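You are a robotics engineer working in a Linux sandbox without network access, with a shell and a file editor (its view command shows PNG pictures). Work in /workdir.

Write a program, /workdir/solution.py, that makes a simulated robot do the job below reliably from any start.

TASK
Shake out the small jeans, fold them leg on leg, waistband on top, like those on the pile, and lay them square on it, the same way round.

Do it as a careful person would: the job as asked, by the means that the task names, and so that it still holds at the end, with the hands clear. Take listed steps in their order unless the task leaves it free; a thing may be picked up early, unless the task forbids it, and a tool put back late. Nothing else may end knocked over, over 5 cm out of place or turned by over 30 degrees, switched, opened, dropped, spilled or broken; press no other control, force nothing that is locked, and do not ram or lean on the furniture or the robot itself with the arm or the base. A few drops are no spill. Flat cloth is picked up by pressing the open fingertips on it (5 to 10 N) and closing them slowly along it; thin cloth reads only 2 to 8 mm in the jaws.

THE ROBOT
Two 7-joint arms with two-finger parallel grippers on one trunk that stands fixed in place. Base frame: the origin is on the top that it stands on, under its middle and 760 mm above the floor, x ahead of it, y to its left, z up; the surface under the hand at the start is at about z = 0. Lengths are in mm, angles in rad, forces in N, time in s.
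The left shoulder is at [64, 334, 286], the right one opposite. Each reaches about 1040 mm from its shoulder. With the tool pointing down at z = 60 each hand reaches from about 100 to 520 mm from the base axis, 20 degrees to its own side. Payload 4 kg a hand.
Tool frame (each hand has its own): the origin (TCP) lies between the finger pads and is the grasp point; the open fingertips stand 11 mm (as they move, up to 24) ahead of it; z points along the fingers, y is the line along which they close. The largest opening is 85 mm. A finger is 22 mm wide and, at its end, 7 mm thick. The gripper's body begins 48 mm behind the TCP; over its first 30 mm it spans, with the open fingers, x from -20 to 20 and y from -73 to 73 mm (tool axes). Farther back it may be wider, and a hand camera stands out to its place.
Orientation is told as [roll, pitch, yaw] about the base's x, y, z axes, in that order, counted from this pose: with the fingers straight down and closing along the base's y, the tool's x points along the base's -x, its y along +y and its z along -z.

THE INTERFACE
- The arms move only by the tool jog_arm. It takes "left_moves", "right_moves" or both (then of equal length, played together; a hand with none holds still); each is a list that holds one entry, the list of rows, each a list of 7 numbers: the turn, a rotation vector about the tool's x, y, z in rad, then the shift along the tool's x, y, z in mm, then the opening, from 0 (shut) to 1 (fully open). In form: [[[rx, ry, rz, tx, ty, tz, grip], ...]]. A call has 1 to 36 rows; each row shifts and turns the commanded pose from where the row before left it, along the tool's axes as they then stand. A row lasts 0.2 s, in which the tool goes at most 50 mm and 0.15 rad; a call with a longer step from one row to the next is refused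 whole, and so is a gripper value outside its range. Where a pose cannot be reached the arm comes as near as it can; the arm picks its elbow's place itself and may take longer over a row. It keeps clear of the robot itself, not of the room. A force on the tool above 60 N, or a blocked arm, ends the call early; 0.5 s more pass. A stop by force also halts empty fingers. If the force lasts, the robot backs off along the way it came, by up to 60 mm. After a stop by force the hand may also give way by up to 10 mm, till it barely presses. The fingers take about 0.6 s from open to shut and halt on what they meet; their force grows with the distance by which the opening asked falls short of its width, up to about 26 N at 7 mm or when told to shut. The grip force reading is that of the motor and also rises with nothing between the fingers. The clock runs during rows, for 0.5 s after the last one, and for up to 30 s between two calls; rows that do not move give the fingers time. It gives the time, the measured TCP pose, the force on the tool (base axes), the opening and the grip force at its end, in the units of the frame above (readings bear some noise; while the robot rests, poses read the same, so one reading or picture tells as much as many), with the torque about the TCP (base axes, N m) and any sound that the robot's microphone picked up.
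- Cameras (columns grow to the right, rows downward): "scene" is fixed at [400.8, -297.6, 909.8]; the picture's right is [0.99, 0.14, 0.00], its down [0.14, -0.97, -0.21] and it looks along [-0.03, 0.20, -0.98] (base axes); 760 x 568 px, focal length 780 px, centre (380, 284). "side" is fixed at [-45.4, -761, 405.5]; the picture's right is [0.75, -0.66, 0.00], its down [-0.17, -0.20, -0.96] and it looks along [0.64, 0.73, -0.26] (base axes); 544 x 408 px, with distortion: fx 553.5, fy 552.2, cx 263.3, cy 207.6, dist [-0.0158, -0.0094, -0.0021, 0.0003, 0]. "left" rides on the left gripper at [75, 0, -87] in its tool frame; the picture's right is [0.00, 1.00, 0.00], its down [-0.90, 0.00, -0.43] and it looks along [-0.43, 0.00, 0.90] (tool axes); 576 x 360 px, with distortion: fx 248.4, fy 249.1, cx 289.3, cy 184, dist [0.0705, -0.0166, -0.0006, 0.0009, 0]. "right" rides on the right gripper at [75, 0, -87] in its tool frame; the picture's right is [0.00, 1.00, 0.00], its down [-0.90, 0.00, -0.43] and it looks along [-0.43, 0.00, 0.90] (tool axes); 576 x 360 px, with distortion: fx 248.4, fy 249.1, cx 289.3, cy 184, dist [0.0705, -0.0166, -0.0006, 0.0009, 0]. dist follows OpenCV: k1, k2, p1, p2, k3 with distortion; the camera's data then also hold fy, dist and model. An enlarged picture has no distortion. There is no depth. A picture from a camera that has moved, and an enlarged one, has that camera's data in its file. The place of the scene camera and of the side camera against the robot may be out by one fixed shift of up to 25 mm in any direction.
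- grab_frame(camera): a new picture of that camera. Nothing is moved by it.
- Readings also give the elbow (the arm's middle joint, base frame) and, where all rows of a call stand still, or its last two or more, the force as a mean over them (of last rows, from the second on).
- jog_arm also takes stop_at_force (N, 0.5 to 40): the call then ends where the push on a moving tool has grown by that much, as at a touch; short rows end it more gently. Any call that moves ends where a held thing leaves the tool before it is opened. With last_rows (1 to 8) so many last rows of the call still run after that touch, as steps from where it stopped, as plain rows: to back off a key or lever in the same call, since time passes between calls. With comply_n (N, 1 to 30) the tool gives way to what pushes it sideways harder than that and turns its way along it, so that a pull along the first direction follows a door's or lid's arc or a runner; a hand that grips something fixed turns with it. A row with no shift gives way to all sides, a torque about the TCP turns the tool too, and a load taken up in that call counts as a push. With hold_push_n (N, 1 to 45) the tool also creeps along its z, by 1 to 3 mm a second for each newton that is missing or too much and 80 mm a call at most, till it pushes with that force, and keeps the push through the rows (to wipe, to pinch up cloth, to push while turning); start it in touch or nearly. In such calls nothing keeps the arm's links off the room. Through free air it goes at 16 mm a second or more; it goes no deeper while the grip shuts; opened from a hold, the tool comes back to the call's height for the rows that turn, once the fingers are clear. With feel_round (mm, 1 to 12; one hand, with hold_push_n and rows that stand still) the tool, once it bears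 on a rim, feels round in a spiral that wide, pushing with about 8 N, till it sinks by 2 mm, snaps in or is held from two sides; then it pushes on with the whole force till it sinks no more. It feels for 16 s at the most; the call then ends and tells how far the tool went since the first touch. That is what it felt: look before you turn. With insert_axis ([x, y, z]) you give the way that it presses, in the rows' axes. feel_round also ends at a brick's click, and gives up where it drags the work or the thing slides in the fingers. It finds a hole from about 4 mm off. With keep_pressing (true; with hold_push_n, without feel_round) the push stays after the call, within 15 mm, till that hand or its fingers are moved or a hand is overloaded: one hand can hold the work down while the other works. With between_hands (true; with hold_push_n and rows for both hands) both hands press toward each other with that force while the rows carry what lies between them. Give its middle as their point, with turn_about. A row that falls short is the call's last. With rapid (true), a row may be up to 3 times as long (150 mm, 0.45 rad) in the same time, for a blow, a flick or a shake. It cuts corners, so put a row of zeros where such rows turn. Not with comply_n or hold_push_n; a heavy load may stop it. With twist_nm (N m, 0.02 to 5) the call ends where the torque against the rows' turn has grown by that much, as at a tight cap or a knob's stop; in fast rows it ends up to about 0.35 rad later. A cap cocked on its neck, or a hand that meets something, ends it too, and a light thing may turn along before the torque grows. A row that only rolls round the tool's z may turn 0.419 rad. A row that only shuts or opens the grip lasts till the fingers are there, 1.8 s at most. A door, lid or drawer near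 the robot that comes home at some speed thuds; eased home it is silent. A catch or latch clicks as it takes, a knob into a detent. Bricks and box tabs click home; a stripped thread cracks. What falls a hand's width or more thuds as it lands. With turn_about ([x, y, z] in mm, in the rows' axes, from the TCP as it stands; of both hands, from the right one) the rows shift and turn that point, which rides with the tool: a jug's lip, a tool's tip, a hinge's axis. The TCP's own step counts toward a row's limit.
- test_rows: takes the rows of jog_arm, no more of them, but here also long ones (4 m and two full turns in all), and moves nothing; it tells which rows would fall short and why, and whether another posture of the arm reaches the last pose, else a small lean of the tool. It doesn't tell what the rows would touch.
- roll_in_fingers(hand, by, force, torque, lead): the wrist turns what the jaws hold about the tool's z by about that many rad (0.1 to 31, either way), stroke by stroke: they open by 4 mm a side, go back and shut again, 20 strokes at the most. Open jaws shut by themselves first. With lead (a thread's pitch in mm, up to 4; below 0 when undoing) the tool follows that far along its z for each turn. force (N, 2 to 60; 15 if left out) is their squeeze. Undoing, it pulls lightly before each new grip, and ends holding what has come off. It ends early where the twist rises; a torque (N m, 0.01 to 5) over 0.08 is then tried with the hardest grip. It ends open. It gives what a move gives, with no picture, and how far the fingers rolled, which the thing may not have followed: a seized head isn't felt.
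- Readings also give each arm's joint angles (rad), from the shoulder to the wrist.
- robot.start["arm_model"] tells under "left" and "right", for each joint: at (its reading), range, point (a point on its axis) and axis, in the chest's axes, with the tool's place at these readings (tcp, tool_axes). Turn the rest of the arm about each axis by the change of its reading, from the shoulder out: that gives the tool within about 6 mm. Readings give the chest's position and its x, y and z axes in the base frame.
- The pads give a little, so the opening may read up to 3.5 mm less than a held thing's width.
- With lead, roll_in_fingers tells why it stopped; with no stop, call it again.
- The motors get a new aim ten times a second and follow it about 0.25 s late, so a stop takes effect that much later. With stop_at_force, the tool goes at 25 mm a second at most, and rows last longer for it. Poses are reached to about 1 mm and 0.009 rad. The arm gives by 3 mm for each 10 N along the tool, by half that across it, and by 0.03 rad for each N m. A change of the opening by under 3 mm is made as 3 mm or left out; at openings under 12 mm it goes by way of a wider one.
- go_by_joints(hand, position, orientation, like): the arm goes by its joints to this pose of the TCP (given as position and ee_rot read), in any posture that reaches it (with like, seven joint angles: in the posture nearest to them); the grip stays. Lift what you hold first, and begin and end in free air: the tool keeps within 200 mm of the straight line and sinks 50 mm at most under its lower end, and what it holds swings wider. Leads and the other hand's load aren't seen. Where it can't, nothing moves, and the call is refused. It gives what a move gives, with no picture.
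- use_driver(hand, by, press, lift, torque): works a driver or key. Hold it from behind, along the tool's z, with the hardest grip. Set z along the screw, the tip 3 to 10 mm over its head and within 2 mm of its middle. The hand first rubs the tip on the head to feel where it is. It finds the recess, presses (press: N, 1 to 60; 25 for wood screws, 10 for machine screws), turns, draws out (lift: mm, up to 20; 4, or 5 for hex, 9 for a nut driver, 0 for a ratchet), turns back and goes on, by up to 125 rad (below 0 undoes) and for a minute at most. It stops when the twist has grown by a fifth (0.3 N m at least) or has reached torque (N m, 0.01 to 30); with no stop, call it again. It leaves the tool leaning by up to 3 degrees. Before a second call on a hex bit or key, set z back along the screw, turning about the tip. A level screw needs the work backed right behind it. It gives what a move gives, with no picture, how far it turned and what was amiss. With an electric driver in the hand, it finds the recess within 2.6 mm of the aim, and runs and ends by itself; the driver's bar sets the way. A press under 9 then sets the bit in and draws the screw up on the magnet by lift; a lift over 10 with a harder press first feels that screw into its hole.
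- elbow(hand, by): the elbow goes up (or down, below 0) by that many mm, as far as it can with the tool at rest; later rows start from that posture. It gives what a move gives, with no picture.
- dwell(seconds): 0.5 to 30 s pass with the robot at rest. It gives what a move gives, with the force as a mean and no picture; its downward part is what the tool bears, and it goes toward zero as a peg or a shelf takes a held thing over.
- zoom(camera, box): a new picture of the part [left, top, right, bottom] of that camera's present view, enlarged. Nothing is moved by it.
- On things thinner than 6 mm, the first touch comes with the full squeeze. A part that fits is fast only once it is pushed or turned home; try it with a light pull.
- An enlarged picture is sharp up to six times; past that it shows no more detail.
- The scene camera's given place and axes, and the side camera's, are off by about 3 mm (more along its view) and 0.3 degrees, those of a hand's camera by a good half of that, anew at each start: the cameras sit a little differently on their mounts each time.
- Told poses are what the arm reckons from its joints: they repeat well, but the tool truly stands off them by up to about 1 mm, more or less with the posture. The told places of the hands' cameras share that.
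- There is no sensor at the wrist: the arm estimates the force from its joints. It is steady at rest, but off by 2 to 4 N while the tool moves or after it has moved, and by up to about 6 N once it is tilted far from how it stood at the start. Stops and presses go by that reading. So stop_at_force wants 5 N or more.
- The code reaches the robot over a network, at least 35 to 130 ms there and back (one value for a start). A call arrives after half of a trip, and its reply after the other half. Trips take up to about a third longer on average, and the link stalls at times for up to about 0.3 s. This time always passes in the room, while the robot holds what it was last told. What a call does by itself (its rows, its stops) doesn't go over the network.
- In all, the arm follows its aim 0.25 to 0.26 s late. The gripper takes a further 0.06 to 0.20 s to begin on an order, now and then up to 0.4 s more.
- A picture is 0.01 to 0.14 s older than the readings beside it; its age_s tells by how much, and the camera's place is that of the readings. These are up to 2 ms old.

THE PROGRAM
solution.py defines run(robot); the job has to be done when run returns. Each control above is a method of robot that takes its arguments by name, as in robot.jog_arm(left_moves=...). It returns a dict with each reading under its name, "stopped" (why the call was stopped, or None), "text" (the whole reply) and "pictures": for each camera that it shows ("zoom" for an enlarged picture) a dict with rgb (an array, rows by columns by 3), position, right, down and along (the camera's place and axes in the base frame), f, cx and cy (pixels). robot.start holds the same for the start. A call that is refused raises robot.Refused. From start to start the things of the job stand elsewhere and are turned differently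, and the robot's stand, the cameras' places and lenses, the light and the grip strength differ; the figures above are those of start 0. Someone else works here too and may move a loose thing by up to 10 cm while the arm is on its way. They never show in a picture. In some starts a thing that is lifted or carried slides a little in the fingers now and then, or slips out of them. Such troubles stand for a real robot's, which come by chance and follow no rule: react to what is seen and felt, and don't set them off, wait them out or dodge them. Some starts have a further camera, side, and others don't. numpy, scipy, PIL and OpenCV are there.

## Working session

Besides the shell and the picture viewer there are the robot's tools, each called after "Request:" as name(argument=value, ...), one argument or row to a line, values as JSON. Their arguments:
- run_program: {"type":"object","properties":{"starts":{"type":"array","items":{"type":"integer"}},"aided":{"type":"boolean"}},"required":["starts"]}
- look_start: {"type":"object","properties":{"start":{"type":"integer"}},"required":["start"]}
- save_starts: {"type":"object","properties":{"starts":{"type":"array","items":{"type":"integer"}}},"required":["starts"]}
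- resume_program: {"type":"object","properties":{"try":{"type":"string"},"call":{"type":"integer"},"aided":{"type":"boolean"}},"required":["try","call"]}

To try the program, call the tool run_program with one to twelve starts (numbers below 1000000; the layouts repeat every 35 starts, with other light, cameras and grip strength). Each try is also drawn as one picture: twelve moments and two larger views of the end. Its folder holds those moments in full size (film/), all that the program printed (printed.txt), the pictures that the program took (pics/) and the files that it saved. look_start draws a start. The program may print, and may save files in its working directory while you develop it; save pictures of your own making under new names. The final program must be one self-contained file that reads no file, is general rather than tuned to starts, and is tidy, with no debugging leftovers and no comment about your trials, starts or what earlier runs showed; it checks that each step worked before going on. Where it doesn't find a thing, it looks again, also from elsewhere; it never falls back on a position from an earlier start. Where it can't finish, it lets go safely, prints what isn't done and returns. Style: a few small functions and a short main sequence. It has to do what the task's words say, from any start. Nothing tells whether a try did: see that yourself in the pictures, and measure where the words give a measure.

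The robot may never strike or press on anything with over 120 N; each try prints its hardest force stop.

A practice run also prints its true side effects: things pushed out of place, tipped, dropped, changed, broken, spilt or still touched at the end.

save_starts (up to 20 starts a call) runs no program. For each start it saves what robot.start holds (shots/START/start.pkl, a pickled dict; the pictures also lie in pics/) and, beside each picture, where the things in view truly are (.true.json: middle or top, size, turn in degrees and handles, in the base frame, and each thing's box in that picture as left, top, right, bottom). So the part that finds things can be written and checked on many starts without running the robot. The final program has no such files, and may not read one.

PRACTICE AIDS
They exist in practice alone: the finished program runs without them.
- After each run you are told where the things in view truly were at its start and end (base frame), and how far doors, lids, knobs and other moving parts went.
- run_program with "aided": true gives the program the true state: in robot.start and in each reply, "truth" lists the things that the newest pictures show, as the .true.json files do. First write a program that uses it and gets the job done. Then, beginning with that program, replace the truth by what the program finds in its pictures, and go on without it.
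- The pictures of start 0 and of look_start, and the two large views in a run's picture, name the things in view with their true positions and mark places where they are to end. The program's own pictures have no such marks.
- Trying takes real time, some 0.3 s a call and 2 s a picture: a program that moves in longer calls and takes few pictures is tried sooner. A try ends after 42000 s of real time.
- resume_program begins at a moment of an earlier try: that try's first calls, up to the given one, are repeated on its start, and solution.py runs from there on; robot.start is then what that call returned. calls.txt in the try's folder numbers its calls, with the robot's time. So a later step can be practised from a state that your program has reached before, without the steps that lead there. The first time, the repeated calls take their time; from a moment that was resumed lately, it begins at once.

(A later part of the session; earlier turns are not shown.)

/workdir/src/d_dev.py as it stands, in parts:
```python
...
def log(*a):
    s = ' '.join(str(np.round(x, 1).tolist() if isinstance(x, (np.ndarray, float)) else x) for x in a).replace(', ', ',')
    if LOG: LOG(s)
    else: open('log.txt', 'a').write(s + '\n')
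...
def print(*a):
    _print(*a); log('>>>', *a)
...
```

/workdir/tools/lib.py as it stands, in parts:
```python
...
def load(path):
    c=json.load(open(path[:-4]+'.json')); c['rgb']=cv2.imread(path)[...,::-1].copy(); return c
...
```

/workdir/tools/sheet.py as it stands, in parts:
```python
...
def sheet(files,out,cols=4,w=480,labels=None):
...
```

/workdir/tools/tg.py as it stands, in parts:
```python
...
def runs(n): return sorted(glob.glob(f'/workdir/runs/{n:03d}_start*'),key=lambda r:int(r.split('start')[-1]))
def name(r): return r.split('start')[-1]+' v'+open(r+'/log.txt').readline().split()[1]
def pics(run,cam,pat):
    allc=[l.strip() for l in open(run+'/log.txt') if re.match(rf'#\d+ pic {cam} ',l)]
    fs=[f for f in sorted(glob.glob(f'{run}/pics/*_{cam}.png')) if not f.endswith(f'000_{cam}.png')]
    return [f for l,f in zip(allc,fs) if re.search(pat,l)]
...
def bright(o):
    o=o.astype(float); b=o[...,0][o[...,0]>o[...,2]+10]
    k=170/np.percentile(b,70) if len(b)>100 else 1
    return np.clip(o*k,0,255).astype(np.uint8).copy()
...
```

```bash
cd /workdir; cat src/b_vision.py; cat src/d_dev.py; cat src/e_vary.py
```

```text
# ---------------------------------------------------------------- vision

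CELL, CORNER, SHAPE = 2., np.array([-100., -1100.]), (600, 1000)  # the map of the table
PLACES = np.moveaxis(np.indices(SHAPE), 0, -1) * CELL + CORNER
FINGERS = np.array([(0, 300), (140, 262), (170, 212), (207, 212), (203, 342), (373, 342), (369, 212),
                    (407, 212), (436, 262), (576, 300), (576, 360), (0, 360)])  # in a hand camera's picture
PILE_TOP = 54.

# along points from the end with the waistband to the other; half holds half the length and half the width.
Pile = namedtuple('Pile', 'centre along half')


def lens(picture):
    matrix = [[picture['f'], 0, picture['cx']], [0, picture.get('fy', picture['f']), picture['cy']], [0, 0, 1]]
    return np.array(matrix, float), np.array(picture.get('dist', np.zeros(5)), float)


def on_level(picture, pixels, z):
    """Where the rays through pixels meet the height z."""
    flat = cv2.undistortPoints(np.reshape(pixels, (-1, 1, 2)).astype(float), *lens(picture))[:, 0]
    rays = flat @ np.array([picture['right'], picture['down']]) + picture['along']
    eye = np.array(picture['position'])
    return eye[:2] + rays[:, :2] * (eye[2] - z) / np.maximum(-rays[:, 2:], .05)


def sample(picture, image, places, z):
    """The values of an image at a grid of places at height z."""
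    axes = np.array([picture['right'], picture['down'], picture['along']])
    local = (raised(places.reshape(-1, 2), z) - picture['position']) @ axes.T
    pixels = cv2.projectPoints(local, np.zeros(3), np.zeros(3), *lens(picture))[0]
    return cv2.remap(image, pixels.reshape(places.shape).astype(np.float32), None, cv2.INTER_LINEAR)


def grid(centre, way, along, across):
    return centre + along[:, None, None] * way + across[:, None] * left_of(way)


def blueness(picture):
    rgb = cv2.GaussianBlur(picture['rgb'].astype(np.float32), (0, 0), .8)
    return (rgb[..., 2] - rgb[..., 0]) / (rgb.sum(-1) + 15)


def denim(picture):
    """Mask of the denim in a hand camera's picture."""
    blue = cv2.fillPoly(blueness(picture), [FINGERS], -1)
    smooth = cv2.blur(blue, (3, 3))
    core = (smooth > max(np.percentile(smooth, 99) - .085, .015)).astype(np.uint8)
    core = cv2.morphologyEx(core, cv2.MORPH_OPEN, np.ones((5, 5), np.uint8))
    core = cv2.morphologyEx(core, cv2.MORPH_CLOSE, np.ones((5, 5), np.uint8))
    return core | (cv2.dilate(core, np.ones((5, 5), np.uint8)) & (blue > -.08))


def paint(chart, outline, value):
    cv2.fillPoly(chart, [np.round((outline - CORNER)[:, ::-1] / CELL).astype(np.int32)], value)


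def patches(pictures, z, pile=None, radius=1000):
    """The patches of denim at height z within radius of a camera, but for the pile: arrays of points, largest first."""
    whole = np.zeros(SHAPE, np.uint8)
    for picture in pictures:
        chart, eye = np.zeros_like(whole), np.array(picture['position'])
        mask = cv2.resize(denim(picture), None, fx=2, fy=2, interpolation=cv2.INTER_NEAREST)
        for outline in cv2.findContours(mask, cv2.RETR_EXTERNAL, cv2.CHAIN_APPROX_NONE)[0]:
            paint(chart, on_level(picture, outline / 2 - .25, z), 1)
        if pile:
            foot = grid(pile.centre, pile.along, *np.outer(pile.half + 17, (-1, 1))).reshape(-1, 2)
            top = eye[:2] + (foot - eye[:2]) * (eye[2] - z) / (eye[2] - PILE_TOP)
            paint(chart, cv2.convexHull(np.r_[foot, top].astype(np.float32))[:, 0], 0)
        whole |= chart & (distance(PLACES, eye[:2]) < radius)
    count, labels, stats, _ = cv2.connectedComponentsWithStats(whole, connectivity=4)
    return sorted((PLACES[labels == n] for n in range(1, count) if stats[n, 4] * CELL ** 2 > 3000), key=len, reverse=True)


def jeans_in(pictures, pile, z=6, radius=1000):
    found = patches(pictures, z, pile, radius)
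    check(found, 'the jeans are not in sight')
    return found[0]


def boxed(points):
    """The least rectangle round a patch, as a Pile, and how much of it the patch fills."""
    centre, size, angle = cv2.minAreaRect(points.astype(np.float32))
    along = unit(np.radians(angle + 90 * (size[1] > size[0])))
    box = Pile(np.array(centre), along * np.sign(along[0] + 1e-9), np.sort(size)[::-1] / 2)
    return box, len(points) * CELL ** 2 / (np.prod(size) + 1)


def pile_in(picture):
    """The patch that looks most like a pile of folded jeans, or None."""
    boxes = [boxed(points) for points in patches([picture], PILE_TOP - 14)]
    boxes = [(box, fill) for box, fill in boxes if fill > .85 and 105 < box.half[0] < 165 and 80 < box.half[1] < 130]
    return max(boxes, key=lambda found: found[1])[0] if boxes else None


def stitching(picture, pile, end):
    """How clearly the seam of a waistband shows across one end (+1 or -1) of the pile."""
    places = grid(pile.centre, end * pile.along, pile.half[0] - np.arange(14., 66), np.arange(-10., 70))
    light = np.log(sample(picture, picture['rgb'][..., 2].astype(np.float32), places, PILE_TOP - 8) + 5).mean(1)
    return (light[:-12] + light[12:] - 2 * light[6:-6]).max()


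def loose_end(points):
    """The point of a patch that sticks out most, and the way from there into the patch."""
    rim = cv2.convexHull(points.astype(np.float32))[:, 0].astype(float)
    tip = rim[np.maximum(260 - distance(rim[:, None], points[::7]), 0).sum(1).argmin()]
    return tip, toward(tip, points[distance(points, tip) < 90].mean(0))


def leg_end(points, way):
    """Middle of the end of a band of cloth that runs along way, and its direction there."""
    for _ in range(3):
        depth = (points @ way).max() - points @ way
        check(depth.max() > 60, 'no leg lies in sight')
        near = points[(depth > 35) & (depth < 75)].mean(0)
        behind = points[(depth > 125) & (depth < 165) & (distance(points, near) < 170)]
        if len(behind):
            way = toward(behind.mean(0), near)
    along, across = (points - near) @ way, (points - near) @ left_of(way)
    check((np.abs(across) < 15).any(), 'no leg lies in sight')
    end = along[np.abs(across) < 15].max()
    band = across[(np.abs(along - end + 30) < 8) & (np.abs(across) < 130)]
    return near + end * way + (band.max() + band.min()) / 2 * left_of(way), way


def waist_edge(points, way):
    """The waistband that ends a patch toward way: its outward normal, its near and its far corner."""
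    def length(normal):
        along = points @ normal
        return (along > along.max() - 22).sum() * (1 + normal @ way)

    points = points[points @ way > (points @ way).max() - 160]
    normal = max(unit(heading(way) + np.radians(np.arange(-50, 51, 2))), key=length)
    across = left_of(normal) * np.sign(left_of(normal)[0])
    near, far = [points[np.argmax(points @ (1.3 * normal + side * across))] for side in (-1, 1)]
    return normal, near, far


def spans(points, origin, way, stations):
    """The offsets of a patch's right and left edge from a line, at stations along it."""
    along, across = (points - origin) @ way, (points - origin) @ left_of(way)
    bands = [across[np.abs(along - station) < 5] for station in stations]
    check(all(map(len, bands)), 'the jeans do not lie stretched out')
    return np.array([(band.min(), band.max()) for band in bands])


def denim_at(picture, place):
    """Whether denim lies on the table round a place."""
    steps = np.arange(-20., 21, 4)
    return sample(picture, denim(picture), grid(place, X, steps, steps), 4).mean() > .4




# ---------------------------------------------------------------- development shim
import sys, os, time, traceback
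LOG = None
def log(*a):
    s = ' '.join(str(np.round(x, 1).tolist() if isinstance(x, (np.ndarray, float)) else x) for x in a).replace(', ', ',')
    if LOG: LOG(s)
    else: open('log.txt', 'a').write(s + '\n')
_print = print
def print(*a):
    _print(*a); log('>>>', *a)
def variant(name):
    for i in range(1000):
        try: os.mkdir(f'/workdir/var/{name}_{i}'); return i
        except FileExistsError: pass
class TimeUp(BaseException): pass
SKIP = {'play', '<listcomp>', '<dictcomp>', '<genexpr>', '<lambda>', 'call', 'run', 'real_run', 'fold_and_stack', 'wrapped', 'picture', 'look', 'edges', '<module>', 'extra', 'take'}
def where():
    f, names = sys._getframe(1), []
    while f:
        if f.f_globals is globals() and f.f_code.co_name not in SKIP: names.append(f.f_code.co_name)
        f = f.f_back
    return '.'.join(names[::-1])
class Spy:
    def __init__(s, robot):
        s.r = robot; s.start = robot.start; s.Refused = robot.Refused; s.n = 0; s.t0 = time.time(); s.arms = None
    def __getattr__(s, name):
        def call(tag=None, **kw):
            try: r = getattr(s.r, name)(**kw)
            except s.Refused as e: log('REFUSED', name, where(), str(e)[:200]); raise
            s.n += 1
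            if name in ('grab_frame', 'zoom'):
                log(f"#{s.n} pic {kw['camera'] if name != 'zoom' else 'zoom'} {tag or where()}")
                for t in r.get('truth') or []:
                    if 'blue' in t['name'] and t != getattr(s, 'last', None):
                        s.last = t; log('    T', str({k: v for k, v in t.items() if k not in ('name', 'box')}).replace('.0,', ',').replace('.0]', ']'))
                return r
            a = s.arms; old, a.now = a.now, r
            log(f"#{s.n} [{r['time_s']:.1f}/{time.time()-s.t0:.0f}] {where()} s{getattr(a,'strain',0):.0f}", *[f"{h[0]}:{np.round(a.pose(h).at).astype(int).tolist()} w{r[h+'_grip_width']} F{np.round(r[h+'_wrist_force']).astype(int).tolist()} L{np.round(np.degrees(a.pose(h).lean)).astype(int).tolist()} Y{np.degrees(a.pose(h).yaw):.0f} E{np.round(r[h+'_elbow']).astype(int).tolist()} q{np.round(r[h+'_joint angles'],1).tolist()}" for h in HANDS], (r['stopped'] or '')[:90], *[f'!!{k}:{v}' for k, v in r.items() if 'reach' in k or 'sound' in k or 'hear' in k])
            a.now, a.strain = old, 0
            return r
        return call
def extra(arms, tag, *cams):
    for c in cams:
        if c in arms.robot.start['pictures']: arms.robot.grab_frame(tag=tag, camera=c)
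def watch(name, before=(), after=(), show=False):
    f = globals()[name]
    def wrapped(*a, **k):
        if before: extra(a[0], 'pre ' + where() + '.' + name, *before)
        out = f(*a, **k)
        if show: log('   =', name, re.sub(r'array|np.float64|\s+', '', re.sub(r'(\.\d\d)\d+', r'\1', repr(out))))
        if after: extra(a[0], 'post ' + where() + '.' + name, *after)
        return out
    globals()[name] = wrapped
for n in 'pile_in loose_end find_tail find_waist find_hems find_fold find_strip denim_at'.split(): watch(n, show=True)
watch('stroke_out', before=('scene', 'side'))
watch('put_down', before=('scene', 'side'))
watch('overhang', after=('scene', 'side', 'right'))
_init = Arms.__init__
def init(self, robot): _init(self, robot); robot.arms = self
Arms.__init__ = init
_attempt = fold_and_stack
def cap(arms):
    if time.time() - arms.robot.t0 > REAL_CAP: raise TimeUp
def fold_and_stack(arms, pile):
    if time.time() - arms.robot.t0 > REAL_CAP: find_loose_end(arms, pile)
    cap(arms)
    return _attempt(arms, pile)
real_run = run
def run(robot):
    v = variant(BATCH) % 12; log('variant', v, vary(v))
    try: real_run(Spy(robot))
    except TimeUp: print('time up')
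    except Exception: print(traceback.format_exc()[-900:])
BATCH, REAL_CAP = 'b13', 5200
def vary(v):
    d = dict(HEM_GRIP=[(50, 35, False, 0, 50), (44, 10, True, 32, 30), (44, 16, True, 26, 32)][v % 3], HEM_FOLD=[(26, 90), (20, 85)][v // 3 % 2],
             LAST=[(60, 43, 45), (60, 38, 70)][v // 6])
    globals().update(d); return d
```

```bash
cd /workdir; ls runs | tail -14; for d in runs/013_*; do echo $d; grep -E "= (pile_in|find_waist|find_hems|find_tail)" $d/log.txt | head -6 | cut -c1-200; done; cat /tmp/s9.py
```

```text
012_start137
012_start139
013_start140
013_start141
013_start142
013_start143
013_start144
013_start148
013_start152
013_start153
013_start155
013_start161
013_start167
013_start172
runs/013_start140
   = pile_in Pile(centre=([328.,172.]),along=([1.00e+00,-1.22e-16]),half=([134.,104.]))
   = pile_in Pile(centre=([326.,169.]),along=([1.00e+00,-1.22e-16]),half=([132.,99.]))
   = find_tail {'left':(([414.98,-117.71]),([0.05,-0.99]))}
   = find_waist {'right':(([243.66,21.04]),([0.13,-0.99])),'left':(([422.33,44.95]),([0.13,-0.99]))}
   = find_hems {'left':(([538.19,7.26]),([-0.06,-0.99])),'right':(([323.40,27.89]),([-0.01,-0.99]))}
   = pile_in Pile(centre=([326.,169.]),along=([1.00e+00,-1.22e-16]),half=([130.,99.]))
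runs/013_start141
   = pile_in Pile(centre=([470.99,409.99]),along=([1.,0.]),half=([128.99,97.99]))
   = pile_in Pile(centre=([473.,411.]),along=([1.00e+00,-1.22e-16]),half=([129.,97.]))
   = find_tail {'left':(([414.05,-158.50]),([0.08,-0.99]))}
   = find_waist {'right':(([281.86,205.25]),([0.10,-0.99])),'left':(([462.13,220.74]),([0.10,-0.99]))}
   = find_hems {'left':(([520.84,265.73]),([-0.09,-0.99])),'right':(([327.09,263.17]),([-0.06,-0.99]))}
   = pile_in Pile(centre=([472.99,409.99]),along=([1.,0.]),half=([128.99,97.99]))
runs/013_start142
   = pile_in Pile(centre=([425.,465.]),along=([1.00e+00,-1.22e-16]),half=([131.,99.]))
   = pile_in Pile(centre=([424.99,464.99]),along=([1.00e+00,-1.22e-16]),half=([130.99,98.99]))
   = find_tail {'left':(([430.36,-136.06]),([0.01,-0.99]))}
   = find_waist {'right':(([254.91,209.00]),([0.37,-0.92])),'left':(([413.08,276.99]),([0.37,-0.92]))}
   = find_hems {'left':(([523.94,293.99]),([-0.16,-0.98])),'right':(([319.56,273.33]),([0.08,-0.99]))}
   = pile_in Pile(centre=([425.,465.]),along=([1.00e+00,-1.22e-16]),half=([131.,99.]))
runs/013_start143
   = pile_in Pile(centre=([277.,418.]),along=([1.00e+00,-1.22e-16]),half=([133.,96.]))
   = pile_in Pile(centre=([276.,418.]),along=([1.00e+00,-1.22e-16]),half=([130.,98.]))
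   = find_tail {'left':(([396.27,-133.19]),([0.18,-0.98]))}
   = find_waist {'right':(([274.82,185.35]),([0.27,-0.96])),'left':(([445.17,228.64]),([0.27,-0.96]))}
   = find_hems {'left':(([507.38,256.99]),([0.08,-0.99])),'right':(([310.99,264.00]),([1.46e-04,-9.99e-01]))}
   = pile_in Pile(centre=([276.,418.]),along=([1.00e+00,-1.22e-16]),half=([130.,98.]))
runs/013_start144
   = pile_in Pile(centre=([281.00,366.99]),along=([1.00e+00,-1.22e-16]),half=([134.99,98.99]))
   = pile_in Pile(centre=([280.,367.]),along=([1.00e+00,-1.22e-16]),half=([130.,99.]))
   = find_tail {'left':(([404.62,-150.35]),([0.15,-0.98]))}
   = find_waist {'right':(([267.26,149.45]),([0.20,-0.97])),'left':(([442.73,184.54]),([0.20,-0.97]))}
   = find_hems {'left':(([509.43,228.32]),([0.04,-0.99])),'right':(([321.43,233.88]),([-0.01,-0.99]))}
   = pile_in Pile(centre=([279.99,366.99]),along=([1.,0.]),half=([129.99,98.99]))
runs/013_start148
   = pile_in Pile(centre=([325.,466.]),along=([1.00e+00,-1.22e-16]),half=([133.,100.]))
   = pile_in Pile(centre=([325.,465.]),along=([1.00e+00,-1.22e-16]),half=([131.,99.]))
   = find_tail {'left':(([408.47,-157.00]),([0.15,-0.98]))}
   = find_waist {'right':(([251.66,189.62]),([0.43,-0.89])),'left':(([398.33,266.37]),([0.43,-0.89]))}
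   = find_hems {'left':(([463.04,308.38]),([0.03,-0.99])),'right':(([358.59,290.18]),([-0.05,-0.99]))}
runs/013_start152
   = pile_in Pile(centre=([427.,72.]),along=([1.,0.]),half=([131.,106.]))
   = pile_in Pile(centre=([427.,68.]),along=([1.00e+00,-1.22e-16]),half=([131.,98.]))
   = find_tail {'left':(([414.94,-215.57]),([0.03,-0.99]))}
   = find_waist {'right':(([253.66,-158.89]),([0.34,-0.93])),'left':(([416.33,-99.10]),([0.34,-0.93]))}
runs/013_start153
   = pile_in Pile(centre=([325.03,414.25]),along=([0.99,0.01]),half=([131.86,95.96]))
   = pile_in Pile(centre=([322.99,414.99]),along=([1.,0.]),half=([128.99,96.99]))
   = find_tail {'left':(([458.09,-111.04]),([0.10,-0.99]))}
   = find_waist {'right':(([303.60,193.45]),([0.17,-0.98])),'left':(([476.39,218.54]),([0.17,-0.98]))}
   = find_hems {'left':(([462.65,185.94]),([0.00,-0.99])),'right':(([322.88,265.57]),([-0.02,-0.99]))}
   = pile_in Pile(centre=([323.99,413.99]),along=([1.,0.]),half=([129.99,97.99]))
runs/013_start155
   = pile_in Pile(centre=([275.24,416.23]),along=([0.99,0.01]),half=([136.26,97.98]))
   = pile_in Pile(centre=([274.99,416.99]),along=([1.,0.]),half=([132.99,98.99]))
   = find_tail {'left':(([405.50,-170.06]),([0.12,-0.99]))}
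   = find_waist {'right':(([267.40,199.31]),([-0.10,-0.99])),'left':(([472.59,162.68]),([-0.10,-0.99]))}
   = find_hems {'left':(([559.02,157.99]),([-6.11e-04,-9.99e-01])),'right':(([368.29,245.03]),([-0.09,-0.99]))}
runs/013_start161
   = pile_in Pile(centre=([275.,316.]),along=([1.00e+00,-1.22e-16]),half=([135.,100.]))
   = pile_in Pile(centre=([275.24,316.57]),along=([0.99,0.01]),half=([131.74,99.10]))
   = find_tail {'left':(([420.89,-130.01]),([0.00,-0.99]))}
   = find_waist {'right':(([283.43,64.53]),([0.20,-0.97])),'left':(([460.56,95.46]),([0.20,-0.97]))}
   = find_hems {'left':(([522.26,133.78]),([-0.30,-0.95])),'right':(([290.92,167.02]),([0.30,-0.95]))}
   = pile_in Pile(centre=([275.,317.]),along=([1.00e+00,-1.22e-16]),half=([131.,99.]))
runs/013_start167
   = pile_in Pile(centre=([276.,415.]),along=([1.00e+00,-1.22e-16]),half=([134.,97.]))
   = pile_in Pile(centre=([274.,416.]),along=([1.00e+00,-1.22e-16]),half=([130.,98.]))
   = find_tail {'left':(([399.29,-148.98]),([0.18,-0.98]))}
   = find_waist {'right':(([257.90,162.68]),([0.06,-0.99])),'left':(([436.09,175.31]),([0.06,-0.99]))}
   = find_hems {'left':(([481.90,252.00]),([-0.02,-0.99])),'right':(([329.60,217.72]),([-0.02,-0.99]))}
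   = pile_in Pile(centre=([272.99,415.99]),along=([1.,0.]),half=([128.99,97.99]))
runs/013_start172
   = pile_in Pile(centre=([424.99,365.99]),along=([1.,0.]),half=([128.99,97.99]))
   = pile_in Pile(centre=([426.,366.]),along=([1.00e+00,-1.22e-16]),half=([130.,98.]))
   = find_tail {'left':(([415.13,-111.12]),([0.09,-0.99]))}
   = find_waist {'right':(([260.11,78.74]),([0.43,-0.89])),'left':(([407.88,151.25]),([0.43,-0.89]))}
   = find_hems {'left':(([504.55,215.71]),([-0.11,-0.99])),'right':(([377.87,214.29]),([-0.35,-0.93]))}
   = pile_in Pile(centre=([425.99,365.99]),along=([1.,0.]),half=([129.99,97.99]))
import sys; sys.path.insert(0,'/workdir/tools')
from tg import *
N=int(sys.argv[1]); ims=[];lab=[]
def crop(f,c,R=190,z=10,S=300):
    p=load(f); A=np.array([p['right'],p['down'],p['along']]); l=A@(np.array([c[0],c[1],z])-p['position'])
    if l[2]<0: return np.zeros((S,S,3),np.uint8)
    u,v,r=p['cx']+p['f']*l[0]/l[2],p['cy']+p['f']*l[1]/l[2],p['f']*R/l[2]; h=S/2
    M=np.array([[h/r,0,h-u*h/r],[0,h/r,h-v*h/r]]); return bright(cv2.warpAffine(cv2.imread(f),M,(S,S),flags=cv2.INTER_CUBIC))
for r in runs(N):
    L=open(r+'/log.txt').read()
    m=re.search(r'lay_by_hems.stroke_out s\d+ l:(\[.*?\]).*?(L\[.*?\])',L)
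    if not m: continue
    at=np.array(eval(m[1])); h=np.array(eval(re.search(r"find_hems {'left':\(\((\[.*?\])",L)[1]))
    ims.append(crop(pics(r,'left','find_hems')[0],h-(0,60),120)); lab.append(name(r)+' before')
    for cam in ('side','scene'):
        g=pics(r,cam,'pre .*lay_by_hems'); ims.append(crop(g[0],at[:2]+(0,40),130) if g else np.zeros((300,300,3),np.uint8)); lab.append(m[2])
    ims.append(crop(pics(r,'right',' shake_out.scan')[0],at[:2]+(0,20),120)); lab.append('after')
sheet(ims,'/workdir/viz/a.png',8,245,lab)
```

```bash
cd /workdir; d=$(ls -d runs/013_*143*); cut -c1-260 $d/log.txt | sed -e 's/ E\[[^]]*\] q\[[^]]*\]//g' | head -75; ls $d $d/film
```

```text
variant 6 {'HEM_GRIP': (50,35,False,0,50),'HEM_FOLD': (26,90),'LAST': (60,38,70)}
#1 [8.2/21] park.swing s0 l:[394,330,450] w85.1 F[0,2,0] L[10,0] Y-0 r:[490,-236,277] w85.1 F[0,0,0] L[0,0] Y180 
#2 [16.0/39] park.swing s0 l:[394,330,450] w85.1 F[0,2,0] L[10,0] Y-0 r:[394,-330,450] w85.1 F[0,1,1] L[10,0] Y0 
#3 pic left find_pile
    T {'centre': [449,-60,27],'corners': [[344,-149,8],[513,-234,8],[501,60,46],[403,115,9]],'top_z': 106,'own_corners': [[464,-216,19],[515,-113,24],[519,15,10],[452,-82,6]],'lies_open': 0.26,'neck': [443,-19,2]}
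   = pile_in Pile(centre=([277.,418.]),along=([1.00e+00,-1.22e-16]),half=([133.,96.]))
#4 [18.8/47] find_pile.swing s0 l:[284,418,360] w85.1 F[0,0,2] L[10,0] Y0 r:[394,-330,450] w85.1 F[0,0,1] L[10,0] Y0 
#5 pic left find_pile
   = pile_in Pile(centre=([276.,418.]),along=([1.00e+00,-1.22e-16]),half=([130.,98.]))
#6 [23.0/58] open_waist.find_loose_end.scan.swing s0 l:[379,168,450] w85.1 F[0,2,0] L[10,0] Y0 r:[394,-330,450] w85.1 F[0,0,1] L[10,0] Y0 
#7 [23.9/61] open_waist.find_loose_end.scan.swing s0 l:[379,168,450] w85.1 F[0,2,0] L[10,0] Y0 r:[379,-322,450] w85.1 F[2,1,0] L[10,0] Y0 
#8 pic left open_waist.find_loose_end.scan
#9 pic right open_waist.find_loose_end.scan
#10 [25.6/68] open_waist.find_loose_end.scan.swing s0 l:[431,167,449] w85.1 F[0,3,0] L[10,0] Y0 r:[379,-322,450] w85.1 F[2,1,0] L[10,0] Y0 
#11 [26.7/72] open_waist.find_loose_end.scan.swing s0 l:[431,168,450] w85.1 F[0,3,0] L[10,0] Y0 r:[431,-322,450] w85.1 F[-1,1,1] L[10,0] Y0 
#12 pic left open_waist.find_loose_end.scan
#13 pic right open_waist.find_loose_end.scan
   = loose_end (([520.,-234.]),([-0.24,0.97]))
#14 [29.1/81] open_waist.find_loose_end.swing s0 l:[394,330,450] w85.1 F[1,2,2] L[10,0] Y0 r:[431,-322,450] w85.1 F[0,1,1] L[10,0] Y0 
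#15 pic left open_waist.find_loose_end
#16 [30.6/87] open_waist.pinch.touch.move s0 l:[394,330,450] w85.1 F[0,2,2] L[10,0] Y0 r:[514,-209,117] w59.9 F[-1,0,2] L[0,0] Y12 
#17 [31.8/101] open_waist.pinch.touch.move s0 l:[394,330,450] w85.1 F[0,2,2] L[10,0] Y0 r:[514,-210,10] w59.9 F[0,0,2] L[0,0] Y12 
#18 [33.1/148] open_waist.pinch.touch.rest s0 l:[394,330,450] w85.1 F[0,1,2] L[10,0] Y0 r:[514,-210,6] w59.9 F[0,0,5] L[0,0] Y12 
#19 [36.9/377] open_waist.pinch s0 l:[394,330,450] w85.1 F[0,2,2] L[10,0] Y0 r:[516,-209,11] w8.8 F[0,1,7] L[0,0] Y12 
#20 [37.8/443] open_waist.move s0 l:[394,330,450] w85.1 F[1,2,2] L[10,0] Y0 r:[514,-210,42] w8.5 F[0,1,0] L[0,0] Y12 
#21 [42.0/669] open_waist.move s1 l:[394,400,450] w85.1 F[0,2,2] L[10,0] Y-0 r:[409,61,1064] w8.5 F[6,3,-7] L[73,81] Y48 
#22 [43.3/733] open_waist.rest s0 l:[394,400,450] w85.1 F[0,2,2] L[10,0] Y0 r:[410,61,1064] w8.5 F[6,5,-7] L[73,82] Y48 
#23 [49.6/938] open_waist.move s7 l:[424,-120,450] w85.1 F[2,1,2] L[15,-4] Y0 r:[410,-420,856] w7.9 F[1,4,-3] L[61,-43] Y0 
#24 pic left open_waist.find_tail
    T {'centre': [424,-390,374],'corners': [[362,-143,11],[402,-537,468],[416,-539,381],[429,-134,7]],'top_z': 880,'own_corners': [[364,-416,824],[407,-158,8],[441,-435,165],[401,-517,268]],'lies_open': 0.18,'neck': [385,-437,226]}
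   = find_tail {'left':(([396.27,-133.19]),([0.18,-0.98]))}
#25 [51.6/999] open_waist.pinch.touch.move s2 l:[404,-168,114] w50.0 F[0,1,0] L[0,0] Y11 r:[410,-420,856] w7.9 F[1,4,-3] L[61,-43] Y0 
#26 [52.8/1037] open_waist.pinch.touch.move s1 l:[403,-168,7] w50.0 F[1,1,2] L[0,0] Y11 r:[410,-420,856] w7.9 F[1,4,-3] L[61,-43] Y0 
#27 [54.1/1080] open_waist.pinch.touch.rest s0 l:[403,-169,4] w50.4 F[1,1,6] L[0,-1] Y11 r:[410,-420,856] w7.9 F[1,4,-3] L[61,-43] Y0 
#28 [61.7/1370] open_waist.pinch s0 l:[403,-170,8] w7.2 F[1,-1,7] L[0,-1] Y10 r:[410,-420,856] w7.9 F[1,4,-3] L[61,-43] Y0 
#29 [62.4/1402] open_waist.move s1 l:[402,-168,41] w6.8 F[0,1,2] L[0,0] Y10 r:[411,-420,856] w7.9 F[1,4,-3] L[61,-43] Y0 
#30 [64.6/1492] open_waist.move s0 l:[401,-109,211] w6.8 F[-1,2,-1] L[0,0] Y10 r:[541,-231,770] w7.9 F[2,4,-2] L[67,-24] Y-0 
#31 [67.9/1643] open_waist.shake_and_lay.move s1 l:[526,347,747] w6.5 F[2,2,1] L[51,-7] Y-0 r:[266,346,748] w7.6 F[4,2,-4] L[19,67] Y0 
   crowd 0.8
#32 [89.0/2493] open_waist.shake_and_lay.shake s0 l:[528,348,747] w6.5 F[0,2,1] L[52,-7] Y0 r:[267,346,749] w7.6 F[4,0,-3] L[19,67] Y0 
#33 [92.8/2636] open_waist.shake_and_lay.move s0 l:[527,-75,334] w6.5 F[2,2,2] L[6,-2] Y0 r:[270,-73,332] w7.6 F[2,0,-2] L[0,28] Y0 
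#34 [94.0/2671] open_waist.shake_and_lay.raise_elbow s0 l:[527,-75,334] w6.5 F[2,2,2] L[6,-2] Y0 r:[271,-73,332] w7.6 F[3,1,-1] L[0,28] Y0  !!right hand out of 
#35 [96.9/2778] open_waist.shake_and_lay.move s1 l:[528,-382,11] w6.5 F[2,4,4] L[16,-22] Y0 r:[270,-383,12] w7.6 F[0,0,0] L[-7,12] Y-0 
#36 [98.2/2818] open_waist.release s0 l:[530,-384,12] w50.8 F[3,4,6] L[16,-23] Y0 r:[270,-382,9] w50.0 F[0,-2,-1] L[-7,12] Y-0 
#37 [99.4/2844] open_waist.release.lift_clear.move s0 l:[532,-387,113] w85.1 F[2,0,1] L[17,-24] Y0 r:[269,-380,112] w85.1 F[0,-1,-1] L[-7,12] Y-0 
#38 [103.0/2859] shake_out.find_waist.scan.swing s0 l:[379,169,451] w85.1 F[2,3,0] L[11,0] Y-0 r:[270,-382,122] w85.1 F[0,0,-1] L[-7,12] Y-0 
#39 [106.1/2870] shake_out.find_waist.scan.swing s0 l:[380,168,451] w85.1 F[2,4,0] L[10,0] Y-0 r:[379,-322,451] w85.1 F[1,1,0] L[10,0] Y0 
#40 pic left shake_out.find_waist.scan
    T {'centre': [399,-121,10],'corners': [[236,162,16],[211,-403,5],[575,-387,4],[479,232,13]],'top_z': 46,'own_corners': [[213,-405,13],[533,-386,17],[479,232,13],[239,159,24]],'lies_open': 0.68,'neck': [349,200,2]}
#41 pic right shake_out.find_waist.scan
   = find_waist {'right':(([274.82,185.35]),([0.27,-0.96])),'left':(([445.17,228.64]),([0.27,-0.96]))}
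#42 [109.1/2881] shake_out.pinch.touch.move s0 l:[453,194,114] w50.4 F[0,0,2] L[0,0] Y16 r:[288,150,112] w50.4 F[-1,-1,1] L[0,0] Y16 
#43 [110.3/2892] shake_out.pinch.touch.move s0 l:[454,195,6] w50.4 F[2,2,4] L[0,0] Y16 r:[285,152,6] w50.4 F[0,0,2] L[0,0] Y16 
#44 [111.6/2931] shake_out.pinch.touch.rest s0 l:[454,195,4] w50.4 F[3,2,6] L[0,0] Y16 r:[284,152,2] w50.4 F[-1,0,6] L[0,0] Y16 
#45 [114.8/3052] shake_out.pinch s0 l:[454,195,8] w5.9 F[2,2,7] L[0,0] Y16 r:[286,153,6] w4.0 F[2,0,7] L[0,0] Y16 
#46 [116.3/3102] shake_out.move s0 l:[454,195,43] w5.2 F[-2,3,2] L[0,0] Y16 r:[283,153,39] w4.0 F[2,2,1] L[0,0] Y16 
#47 [119.5/3194] shake_out.shake_and_lay.move s1 l:[484,351,745] w5.2 F[-1,1,1] L[49,-4] Y0 r:[317,348,744] w4.0 F[6,1,-6] L[9,72] Y-0 
   crowd 0.5
#48 [135.7/3641] shake_out.shake_and_lay.shake s0 l:[483,350,744] w5.2 F[-1,1,2] L[49,-4] Y0 r:[316,348,746] w4.0 F[7,1,-4] L[9,72] Y-0 
#49 [140.2/3814] shake_out.shake_and_lay.move s1 l:[485,-74,333] w5.2 F[1,2,1] L[6,-2] Y-0 r:[315,-73,332] w4.0 F[2,1,0] L[3,29] Y-0 
#50 [143.1/3911] shake_out.shake_and_lay.move s1 l:[484,-383,14] w5.2 F[1,3,6] L[9,-22] Y-0 r:[315,-382,12] w3.6 F[0,2,1] L[2,17] Y0 
#51 [144.3/3950] shake_out.release s0 l:[485,-384,11] w50.8 F[2,3,6] L[9,-22] Y-0 r:[315,-382,8] w50.0 F[1,-1,0] L[2,17] Y0 
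#52 [145.6/3983] shake_out.release.lift_clear.move s0 l:[486,-386,111] w84.8 F[1,1,2] L[10,-24] Y-0 r:[316,-379,112] w84.8 F[1,0,0] L[3,17] Y0 
#53 [149.2/4009] shake_out.lay_by_hems.find_hems.scan.swing s0 l:[379,168,451] w85.1 F[0,3,2] L[10,0] Y0 r:[316,-382,121] w84.8 F[1,0,0] L[3,17] Y0 
#54 [152.7/4019] shake_out.lay_by_hems.find_hems.scan.swing s0 l:[379,168,450] w84.8 F[0,3,2] L[10,0] Y0 r:[379,-321,450] w84.8 F[0,1,0] L[10,0] Y-0 
#55 pic left shake_out.lay_by_hems.find_hems.scan
    T {'centre': [402,-92,7],'corners': [[273,-431,15],[517,-431,29],[511,245,6],[262,258,6]],'top_z': 36,'own_corners': [[264,257,14],[503,217,10],[517,-431,29],[274,-429,23]],'lies_open': 0.88,'neck': [389,-430,23]}
#56 pic right shake_out.lay_by_hems.find_hems.scan
   = find_hems {'left':(([507.38,256.99]),([0.08,-0.99])),'right':(([310.99,264.00]),([1.46e-04,-9.99e-01]))}
#57 [156.0/4031] shake_out.lay_by_hems.pinch.touch.move s0 l:[511,223,114] w50.0 F[0,0,0] L[0,0] Y5 r:[312,228,116] w50.4 F[0,0,0] L[0,0] Y-0 
#58 [157.9/4095] shake_out.lay_by_hems.pinch.touch.move s0 l:[511,222,8] w50.4 F[1,3,5] L[0,0] Y5 r:[309,229,5] w50.4 F[0,0,0] L[0,0] Y0 
#59 [159.3/4163] shake_out.lay_by_hems.pinch.touch.rest s0 l:[511,221,7] w50.4 F[0,2,7] L[0,0] Y5 r:[309,230,3] w50.8 F[-1,-1,7] L[0,0] Y-0 
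#60 [166.9/4475] shake_out.lay_by_hems.pinch s0 l:[511,220,13] w8.5 F[0,-3,8] L[1,0] Y5 r:[310,230,6] w7.6 F[-1,-1,7] L[0,0] Y0 
#61 [168.9/4549] shake_out.lay_by_hems.move s0 l:[510,222,47] w7.2 F[0,0,0] L[0,0] Y5 r:[309,229,38] w4.9 F[1,-1,0] L[0,0] Y0 
#62 [172.1/4660] shake_out.lay_by_hems.shake_and_lay.move s1 l:[507,349,746] w7.2 F[1,2,1] L[49,2] Y-0 r:[294,350,745] w4.9 F[2,0,-5] L[6,72] Y0 
runs/013_start143:
calls.txt
film
film.png
log.txt
pics
printed.txt
solution.py

runs/013_start143/film:
00_0s.png
01_23s.png
02_42s.png
03_89s.png
04_109s.png
05_143s.png
06_188s.png
07_220s.png
08_255s.png
09_299s.png
10_332s.png
11_356s.png
```

```bash
cd /workdir; cat tools/tg.py | head -60; cat > /tmp/s10.py <<'E'
import sys; sys.path.insert(0,'/workdir/tools')
from tg import *
N=int(sys.argv[1]); ims=[];lab=[]
def crop(f,c,R=190,z=10,S=300):
    p=load(f); A=np.array([p['right'],p['down'],p['along']]); l=A@(np.array([c[0],c[1],z])-p['position'])
    if l[2]<0: return np.zeros((S,S,3),np.uint8)
    u,v,r=p['cx']+p['f']*l[0]/l[2],p['cy']+p['f']*l[1]/l[2],p['f']*R/l[2]; h=S/2
    M=np.array([[h/r,0,h-u*h/r],[0,h/r,h-v*h/r]]); return bright(cv2.warpAffine(cv2.imread(f),M,(S,S),flags=cv2.INTER_CUBIC))
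for r in runs(N):
    L=open(r+'/log.txt').read()
    g=pics(r,'left','find_hems')
    if not g: continue
    p=load(g[0])
    ims.append(crop(g[0],np.array(p['position'][:2])+(-30,-60),260,S=480)); lab.append(name(r))
sheet(ims,'/workdir/viz/a.png',4,480,lab)
E
python3 /tmp/s10.py 13
```

```text
import sys,re,glob; sys.path.insert(0,'/workdir/tools')
from lib import *; from sheet import sheet
def runs(n): return sorted(glob.glob(f'/workdir/runs/{n:03d}_start*'),key=lambda r:int(r.split('start')[-1]))
def name(r): return r.split('start')[-1]+' v'+open(r+'/log.txt').readline().split()[1]
def pics(run,cam,pat):
    allc=[l.strip() for l in open(run+'/log.txt') if re.match(rf'#\d+ pic {cam} ',l)]
    fs=[f for f in sorted(glob.glob(f'{run}/pics/*_{cam}.png')) if not f.endswith(f'000_{cam}.png')]
    return [f for l,f in zip(allc,fs) if re.search(pat,l)]
def pile_of(run):
    l=[l for l in open(run+'/log.txt') if '= pile_in Pile' in l][1]
    return np.array(eval(re.search(r'centre=\((\[.*?\])',l)[1]))
def both(a,b,box,res=1.6,z=5):
    A,B=load(a),load(b); oa,ob=ortho(A,*box,res,z),ortho(B,*box,res,z)
    m=int((box[3]-(A['position'][1]+B['position'][1])/2)/res); oa[:,m:]=ob[:,m:]
    return bright(oa[...,::-1])
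def bright(o):
    o=o.astype(float); b=o[...,0][o[...,0]>o[...,2]+10]
    k=170/np.percentile(b,70) if len(b)>100 else 1
    return np.clip(o*k,0,255).astype(np.uint8).copy()
def scans(r,pat,res=2.2):
    c=pile_of(r); return [both(a,b,(50,750,c[1]-960,c[1]+20),res) for a,b in zip(pics(r,'left',pat+'.*scan'),pics(r,'right',pat+'.*scan'))]
def stage(n,pat,cols=4,w=470,out='viz/a.png'):
    ims=[];lab=[]
    for r in runs(n):
        for k,o in enumerate(scans(r,pat)): ims.append(o); lab.append(name(r)+f' #{k}')
    sheet(ims,'/workdir/'+out,cols,w,lab)
if __name__=='__main__': stage(int(sys.argv[1]),sys.argv[2],int(sys.argv[3]) if len(sys.argv)>3 else 4,int(sys.argv[4]) if len(sys.argv)>4 else 470)
```

View /workdir/viz/a.png

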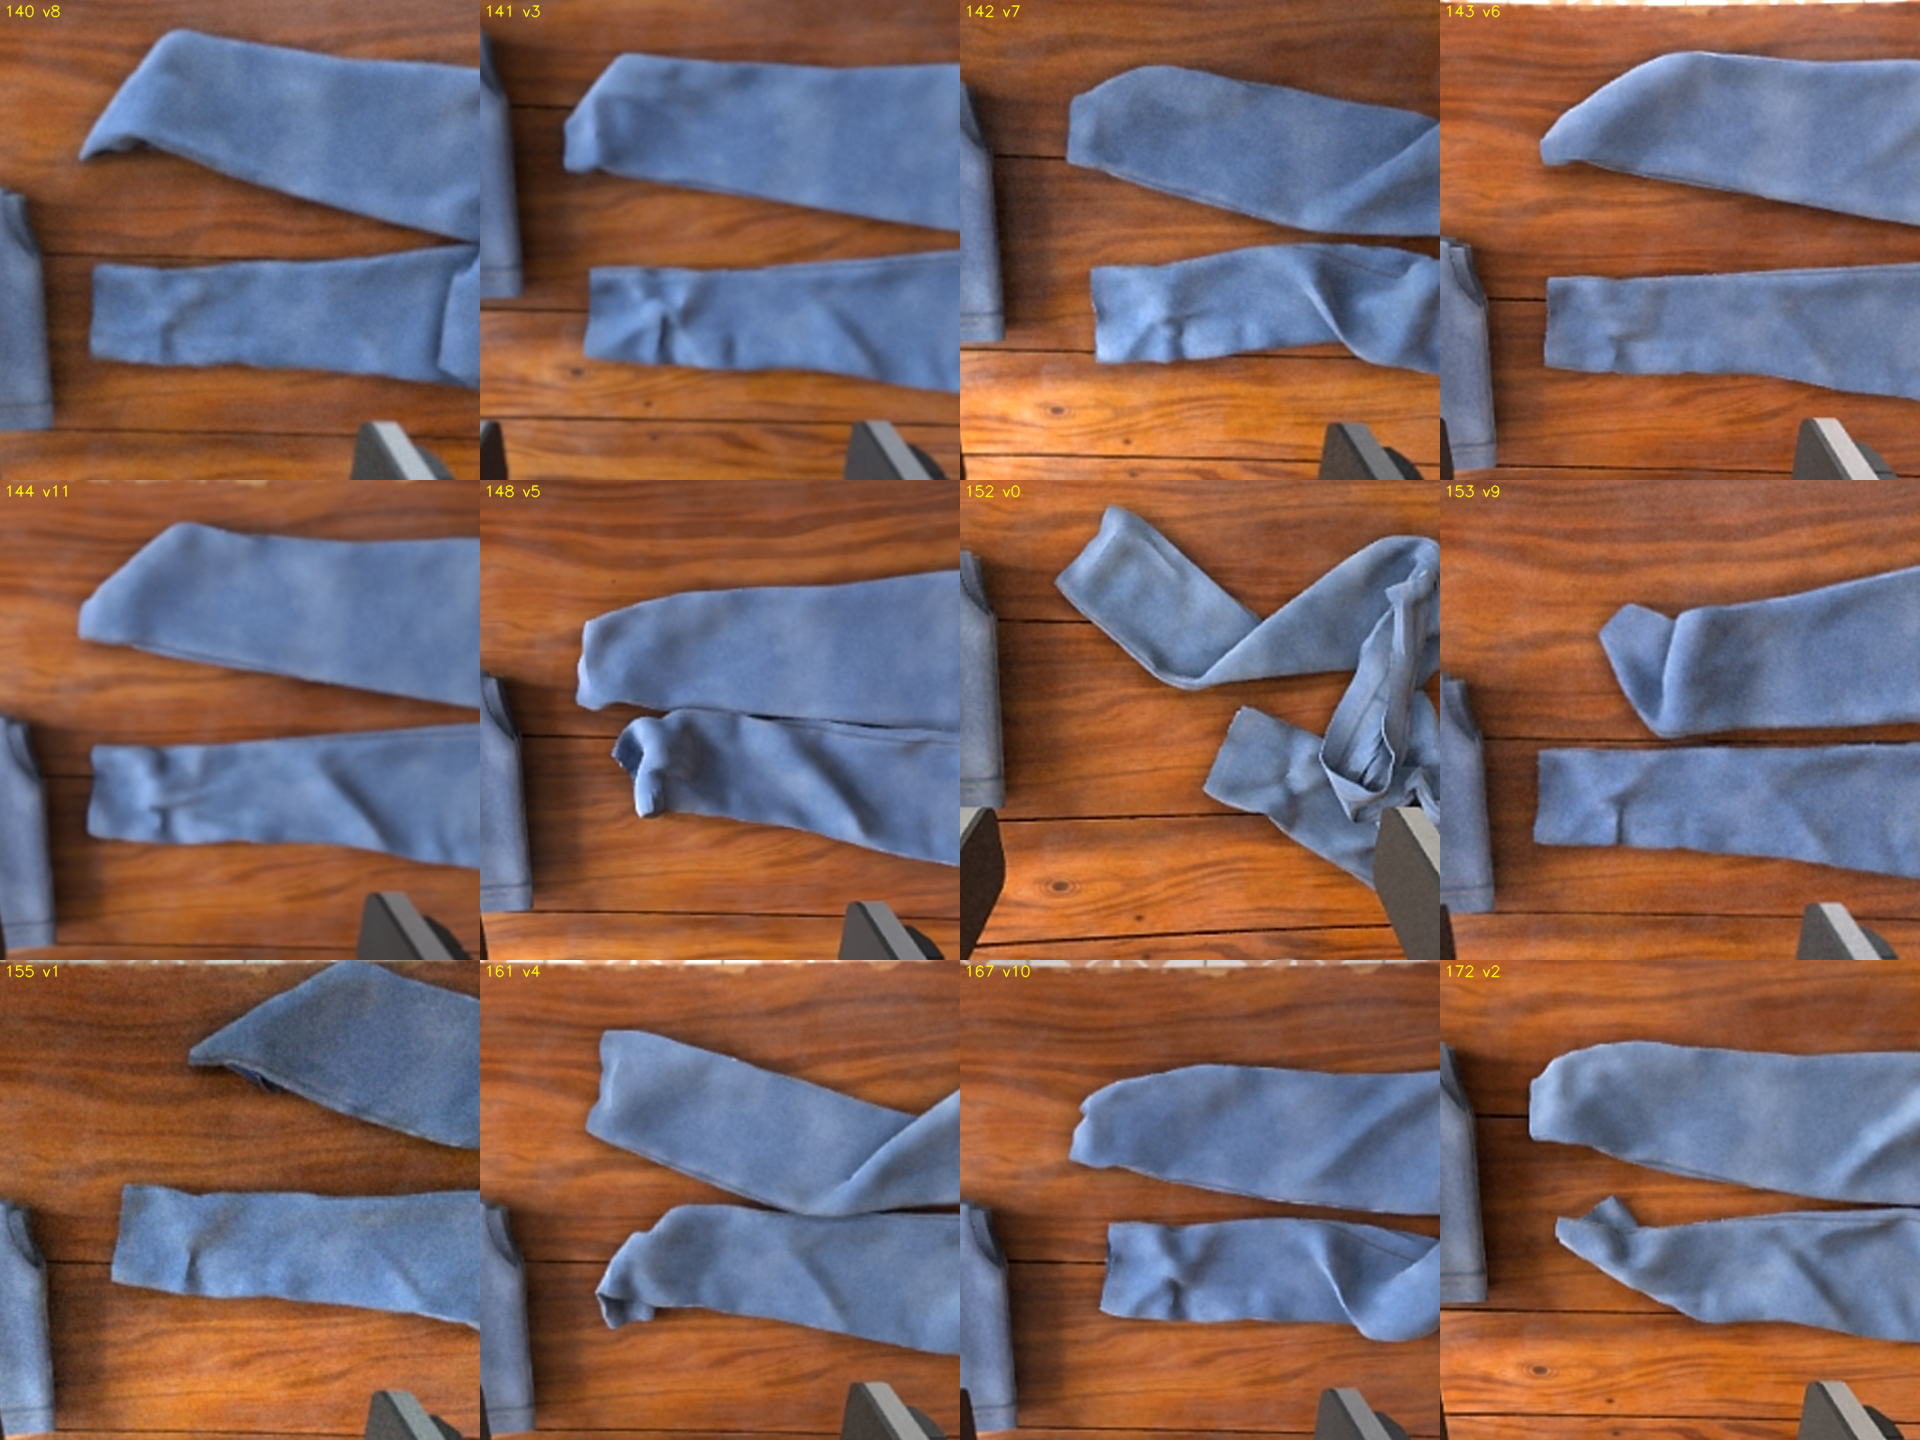

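```bash
cd /workdir; grep -h "   flat" runs/013_*/log.txt | head -30; cat > /tmp/s11.py <<'E'
import sys; sys.path.insert(0,'/workdir/tools')
from tg import *
ims=[];lab=[]
for N in (13,12):
  for r in runs(N):
    L=open(r+'/log.txt').read()
    ts=[(float(m[1]),m[2]) for m in re.finditer(r'#\d+ \[([\d.]+)/\d+\] (\S+)',L)]
    for f in sorted(glob.glob(r+'/film/*.png')):
        t=float(re.search(r'_(\d+)s',f)[1]); k=min(range(len(ts)),key=lambda i:abs(ts[i][0]-t))
        if 'shake_out' in ts[k][1] and 'shake_and_lay' in ts[k][1] and ('shake' == ts[k][1].split('.')[-1] or 'shake' == ts[k+1][1].split('.')[-1] or 'shake' == ts[k-1][1].split('.')[-1]):
            ims.append(cv2.imread(f)); lab.append(f'{name(r)} {t} '+ts[k][1].replace('shake_out.','').replace('shake_and_lay.','')+(' pre' if 'shake' == ts[k+1][1].split('.')[-1] else ''))
print(len(ims), ims[0].shape, lab)
sheet(ims[:20],'/workdir/viz/a.png',5,390,lab[:20])
E
python3 /tmp/s11.py
```

```text
   flat 730.5 [265.6,304.4,323.2,288.0,261.2,247.4,238.0] 86.0
   flat 730.5 [265.6,304.4,322.4,287.8,261.6,247.2,238.6] 86.0
   flat 745.1 [276.8,329.2,351.6,291.2,266.4,258.4,243.0] 80.0
   flat 746.6 [281.4,331.8,354.8,291.4,267.0,260.2,243.0] 78.0
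   flat 743.6 [282.4,330.0,357.6,292.6,268.4,259.8,235.8] 78.0
   flat 727.0 [275.0,326.8,360.4,284.8,260.0,250.2,215.6] 90.0
   flat 727.0 [275.2,326.8,360.2,284.0,259.2,251.0,214.8] 90.0
   flat 719.7 [271.8,326.4,353.8,286.4,261.4,246.8,222.4] 84.0
   flat 719.5 [272.0,326.2,354.2,286.0,261.4,247.4,222.8] 84.0
   flat 746.4 [276.8,330.4,355.0,290.2,273.4,253.6,229.0] 80.0
   flat 747.6 [276.2,331.2,355.2,290.2,273.8,254.0,229.8] 80.0
   flat 732.7 [190.0,238.6,269.0,274.4,257.8,243.8,202.2] 76.0
   flat 717.9 [268.8,324.8,356.6,288.8,262.6,245.2,212.6] 88.0
   flat 717.9 [269.8,325.2,356.8,287.8,262.6,246.2,212.8] 88.0
   flat 688.3 [308.6,347.6,354.2,275.6,231.8,215.6,131.2] 76.0
   flat 722.0 [272.6,315.6,337.6,286.0,260.2,245.6,233.6] 84.0
   flat 722.0 [273.2,315.4,338.2,286.0,260.2,245.0,233.8] 84.0
   flat 741.4 [278.0,329.0,362.2,279.4,265.4,257.4,216.0] 82.0
   flat 742.4 [280.2,331.0,363.4,279.6,266.6,257.6,216.6] 82.0
   flat 716.1 [274.2,327.6,358.8,284.2,261.2,247.8,189.6] 82.0
   flat 717.9 [274.2,327.6,358.4,283.8,261.6,246.8,189.2] 82.0
14 (400, 640, 3) ['140 v8 204.0 lay_by_hems.shake', '141 v3 143.0 shake', '141 v3 200.0 lay_by_hems.shake', '143 v6 188.0 lay_by_hems.shake', '152 v0 148.0 shake', '155 v1 135.0 shake', '167 v10 142.0 shake', '106 v11 289.0 lay_by_hems.shake', '108 v9 130.0 shake', '110 v2 154.0 shake', '112 v5 192.0 lay_by_hems.shake', '113 v6 203.0 lay_by_hems.shake', '130 v3 134.0 shake', '137 v0 154.0 shake']
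```

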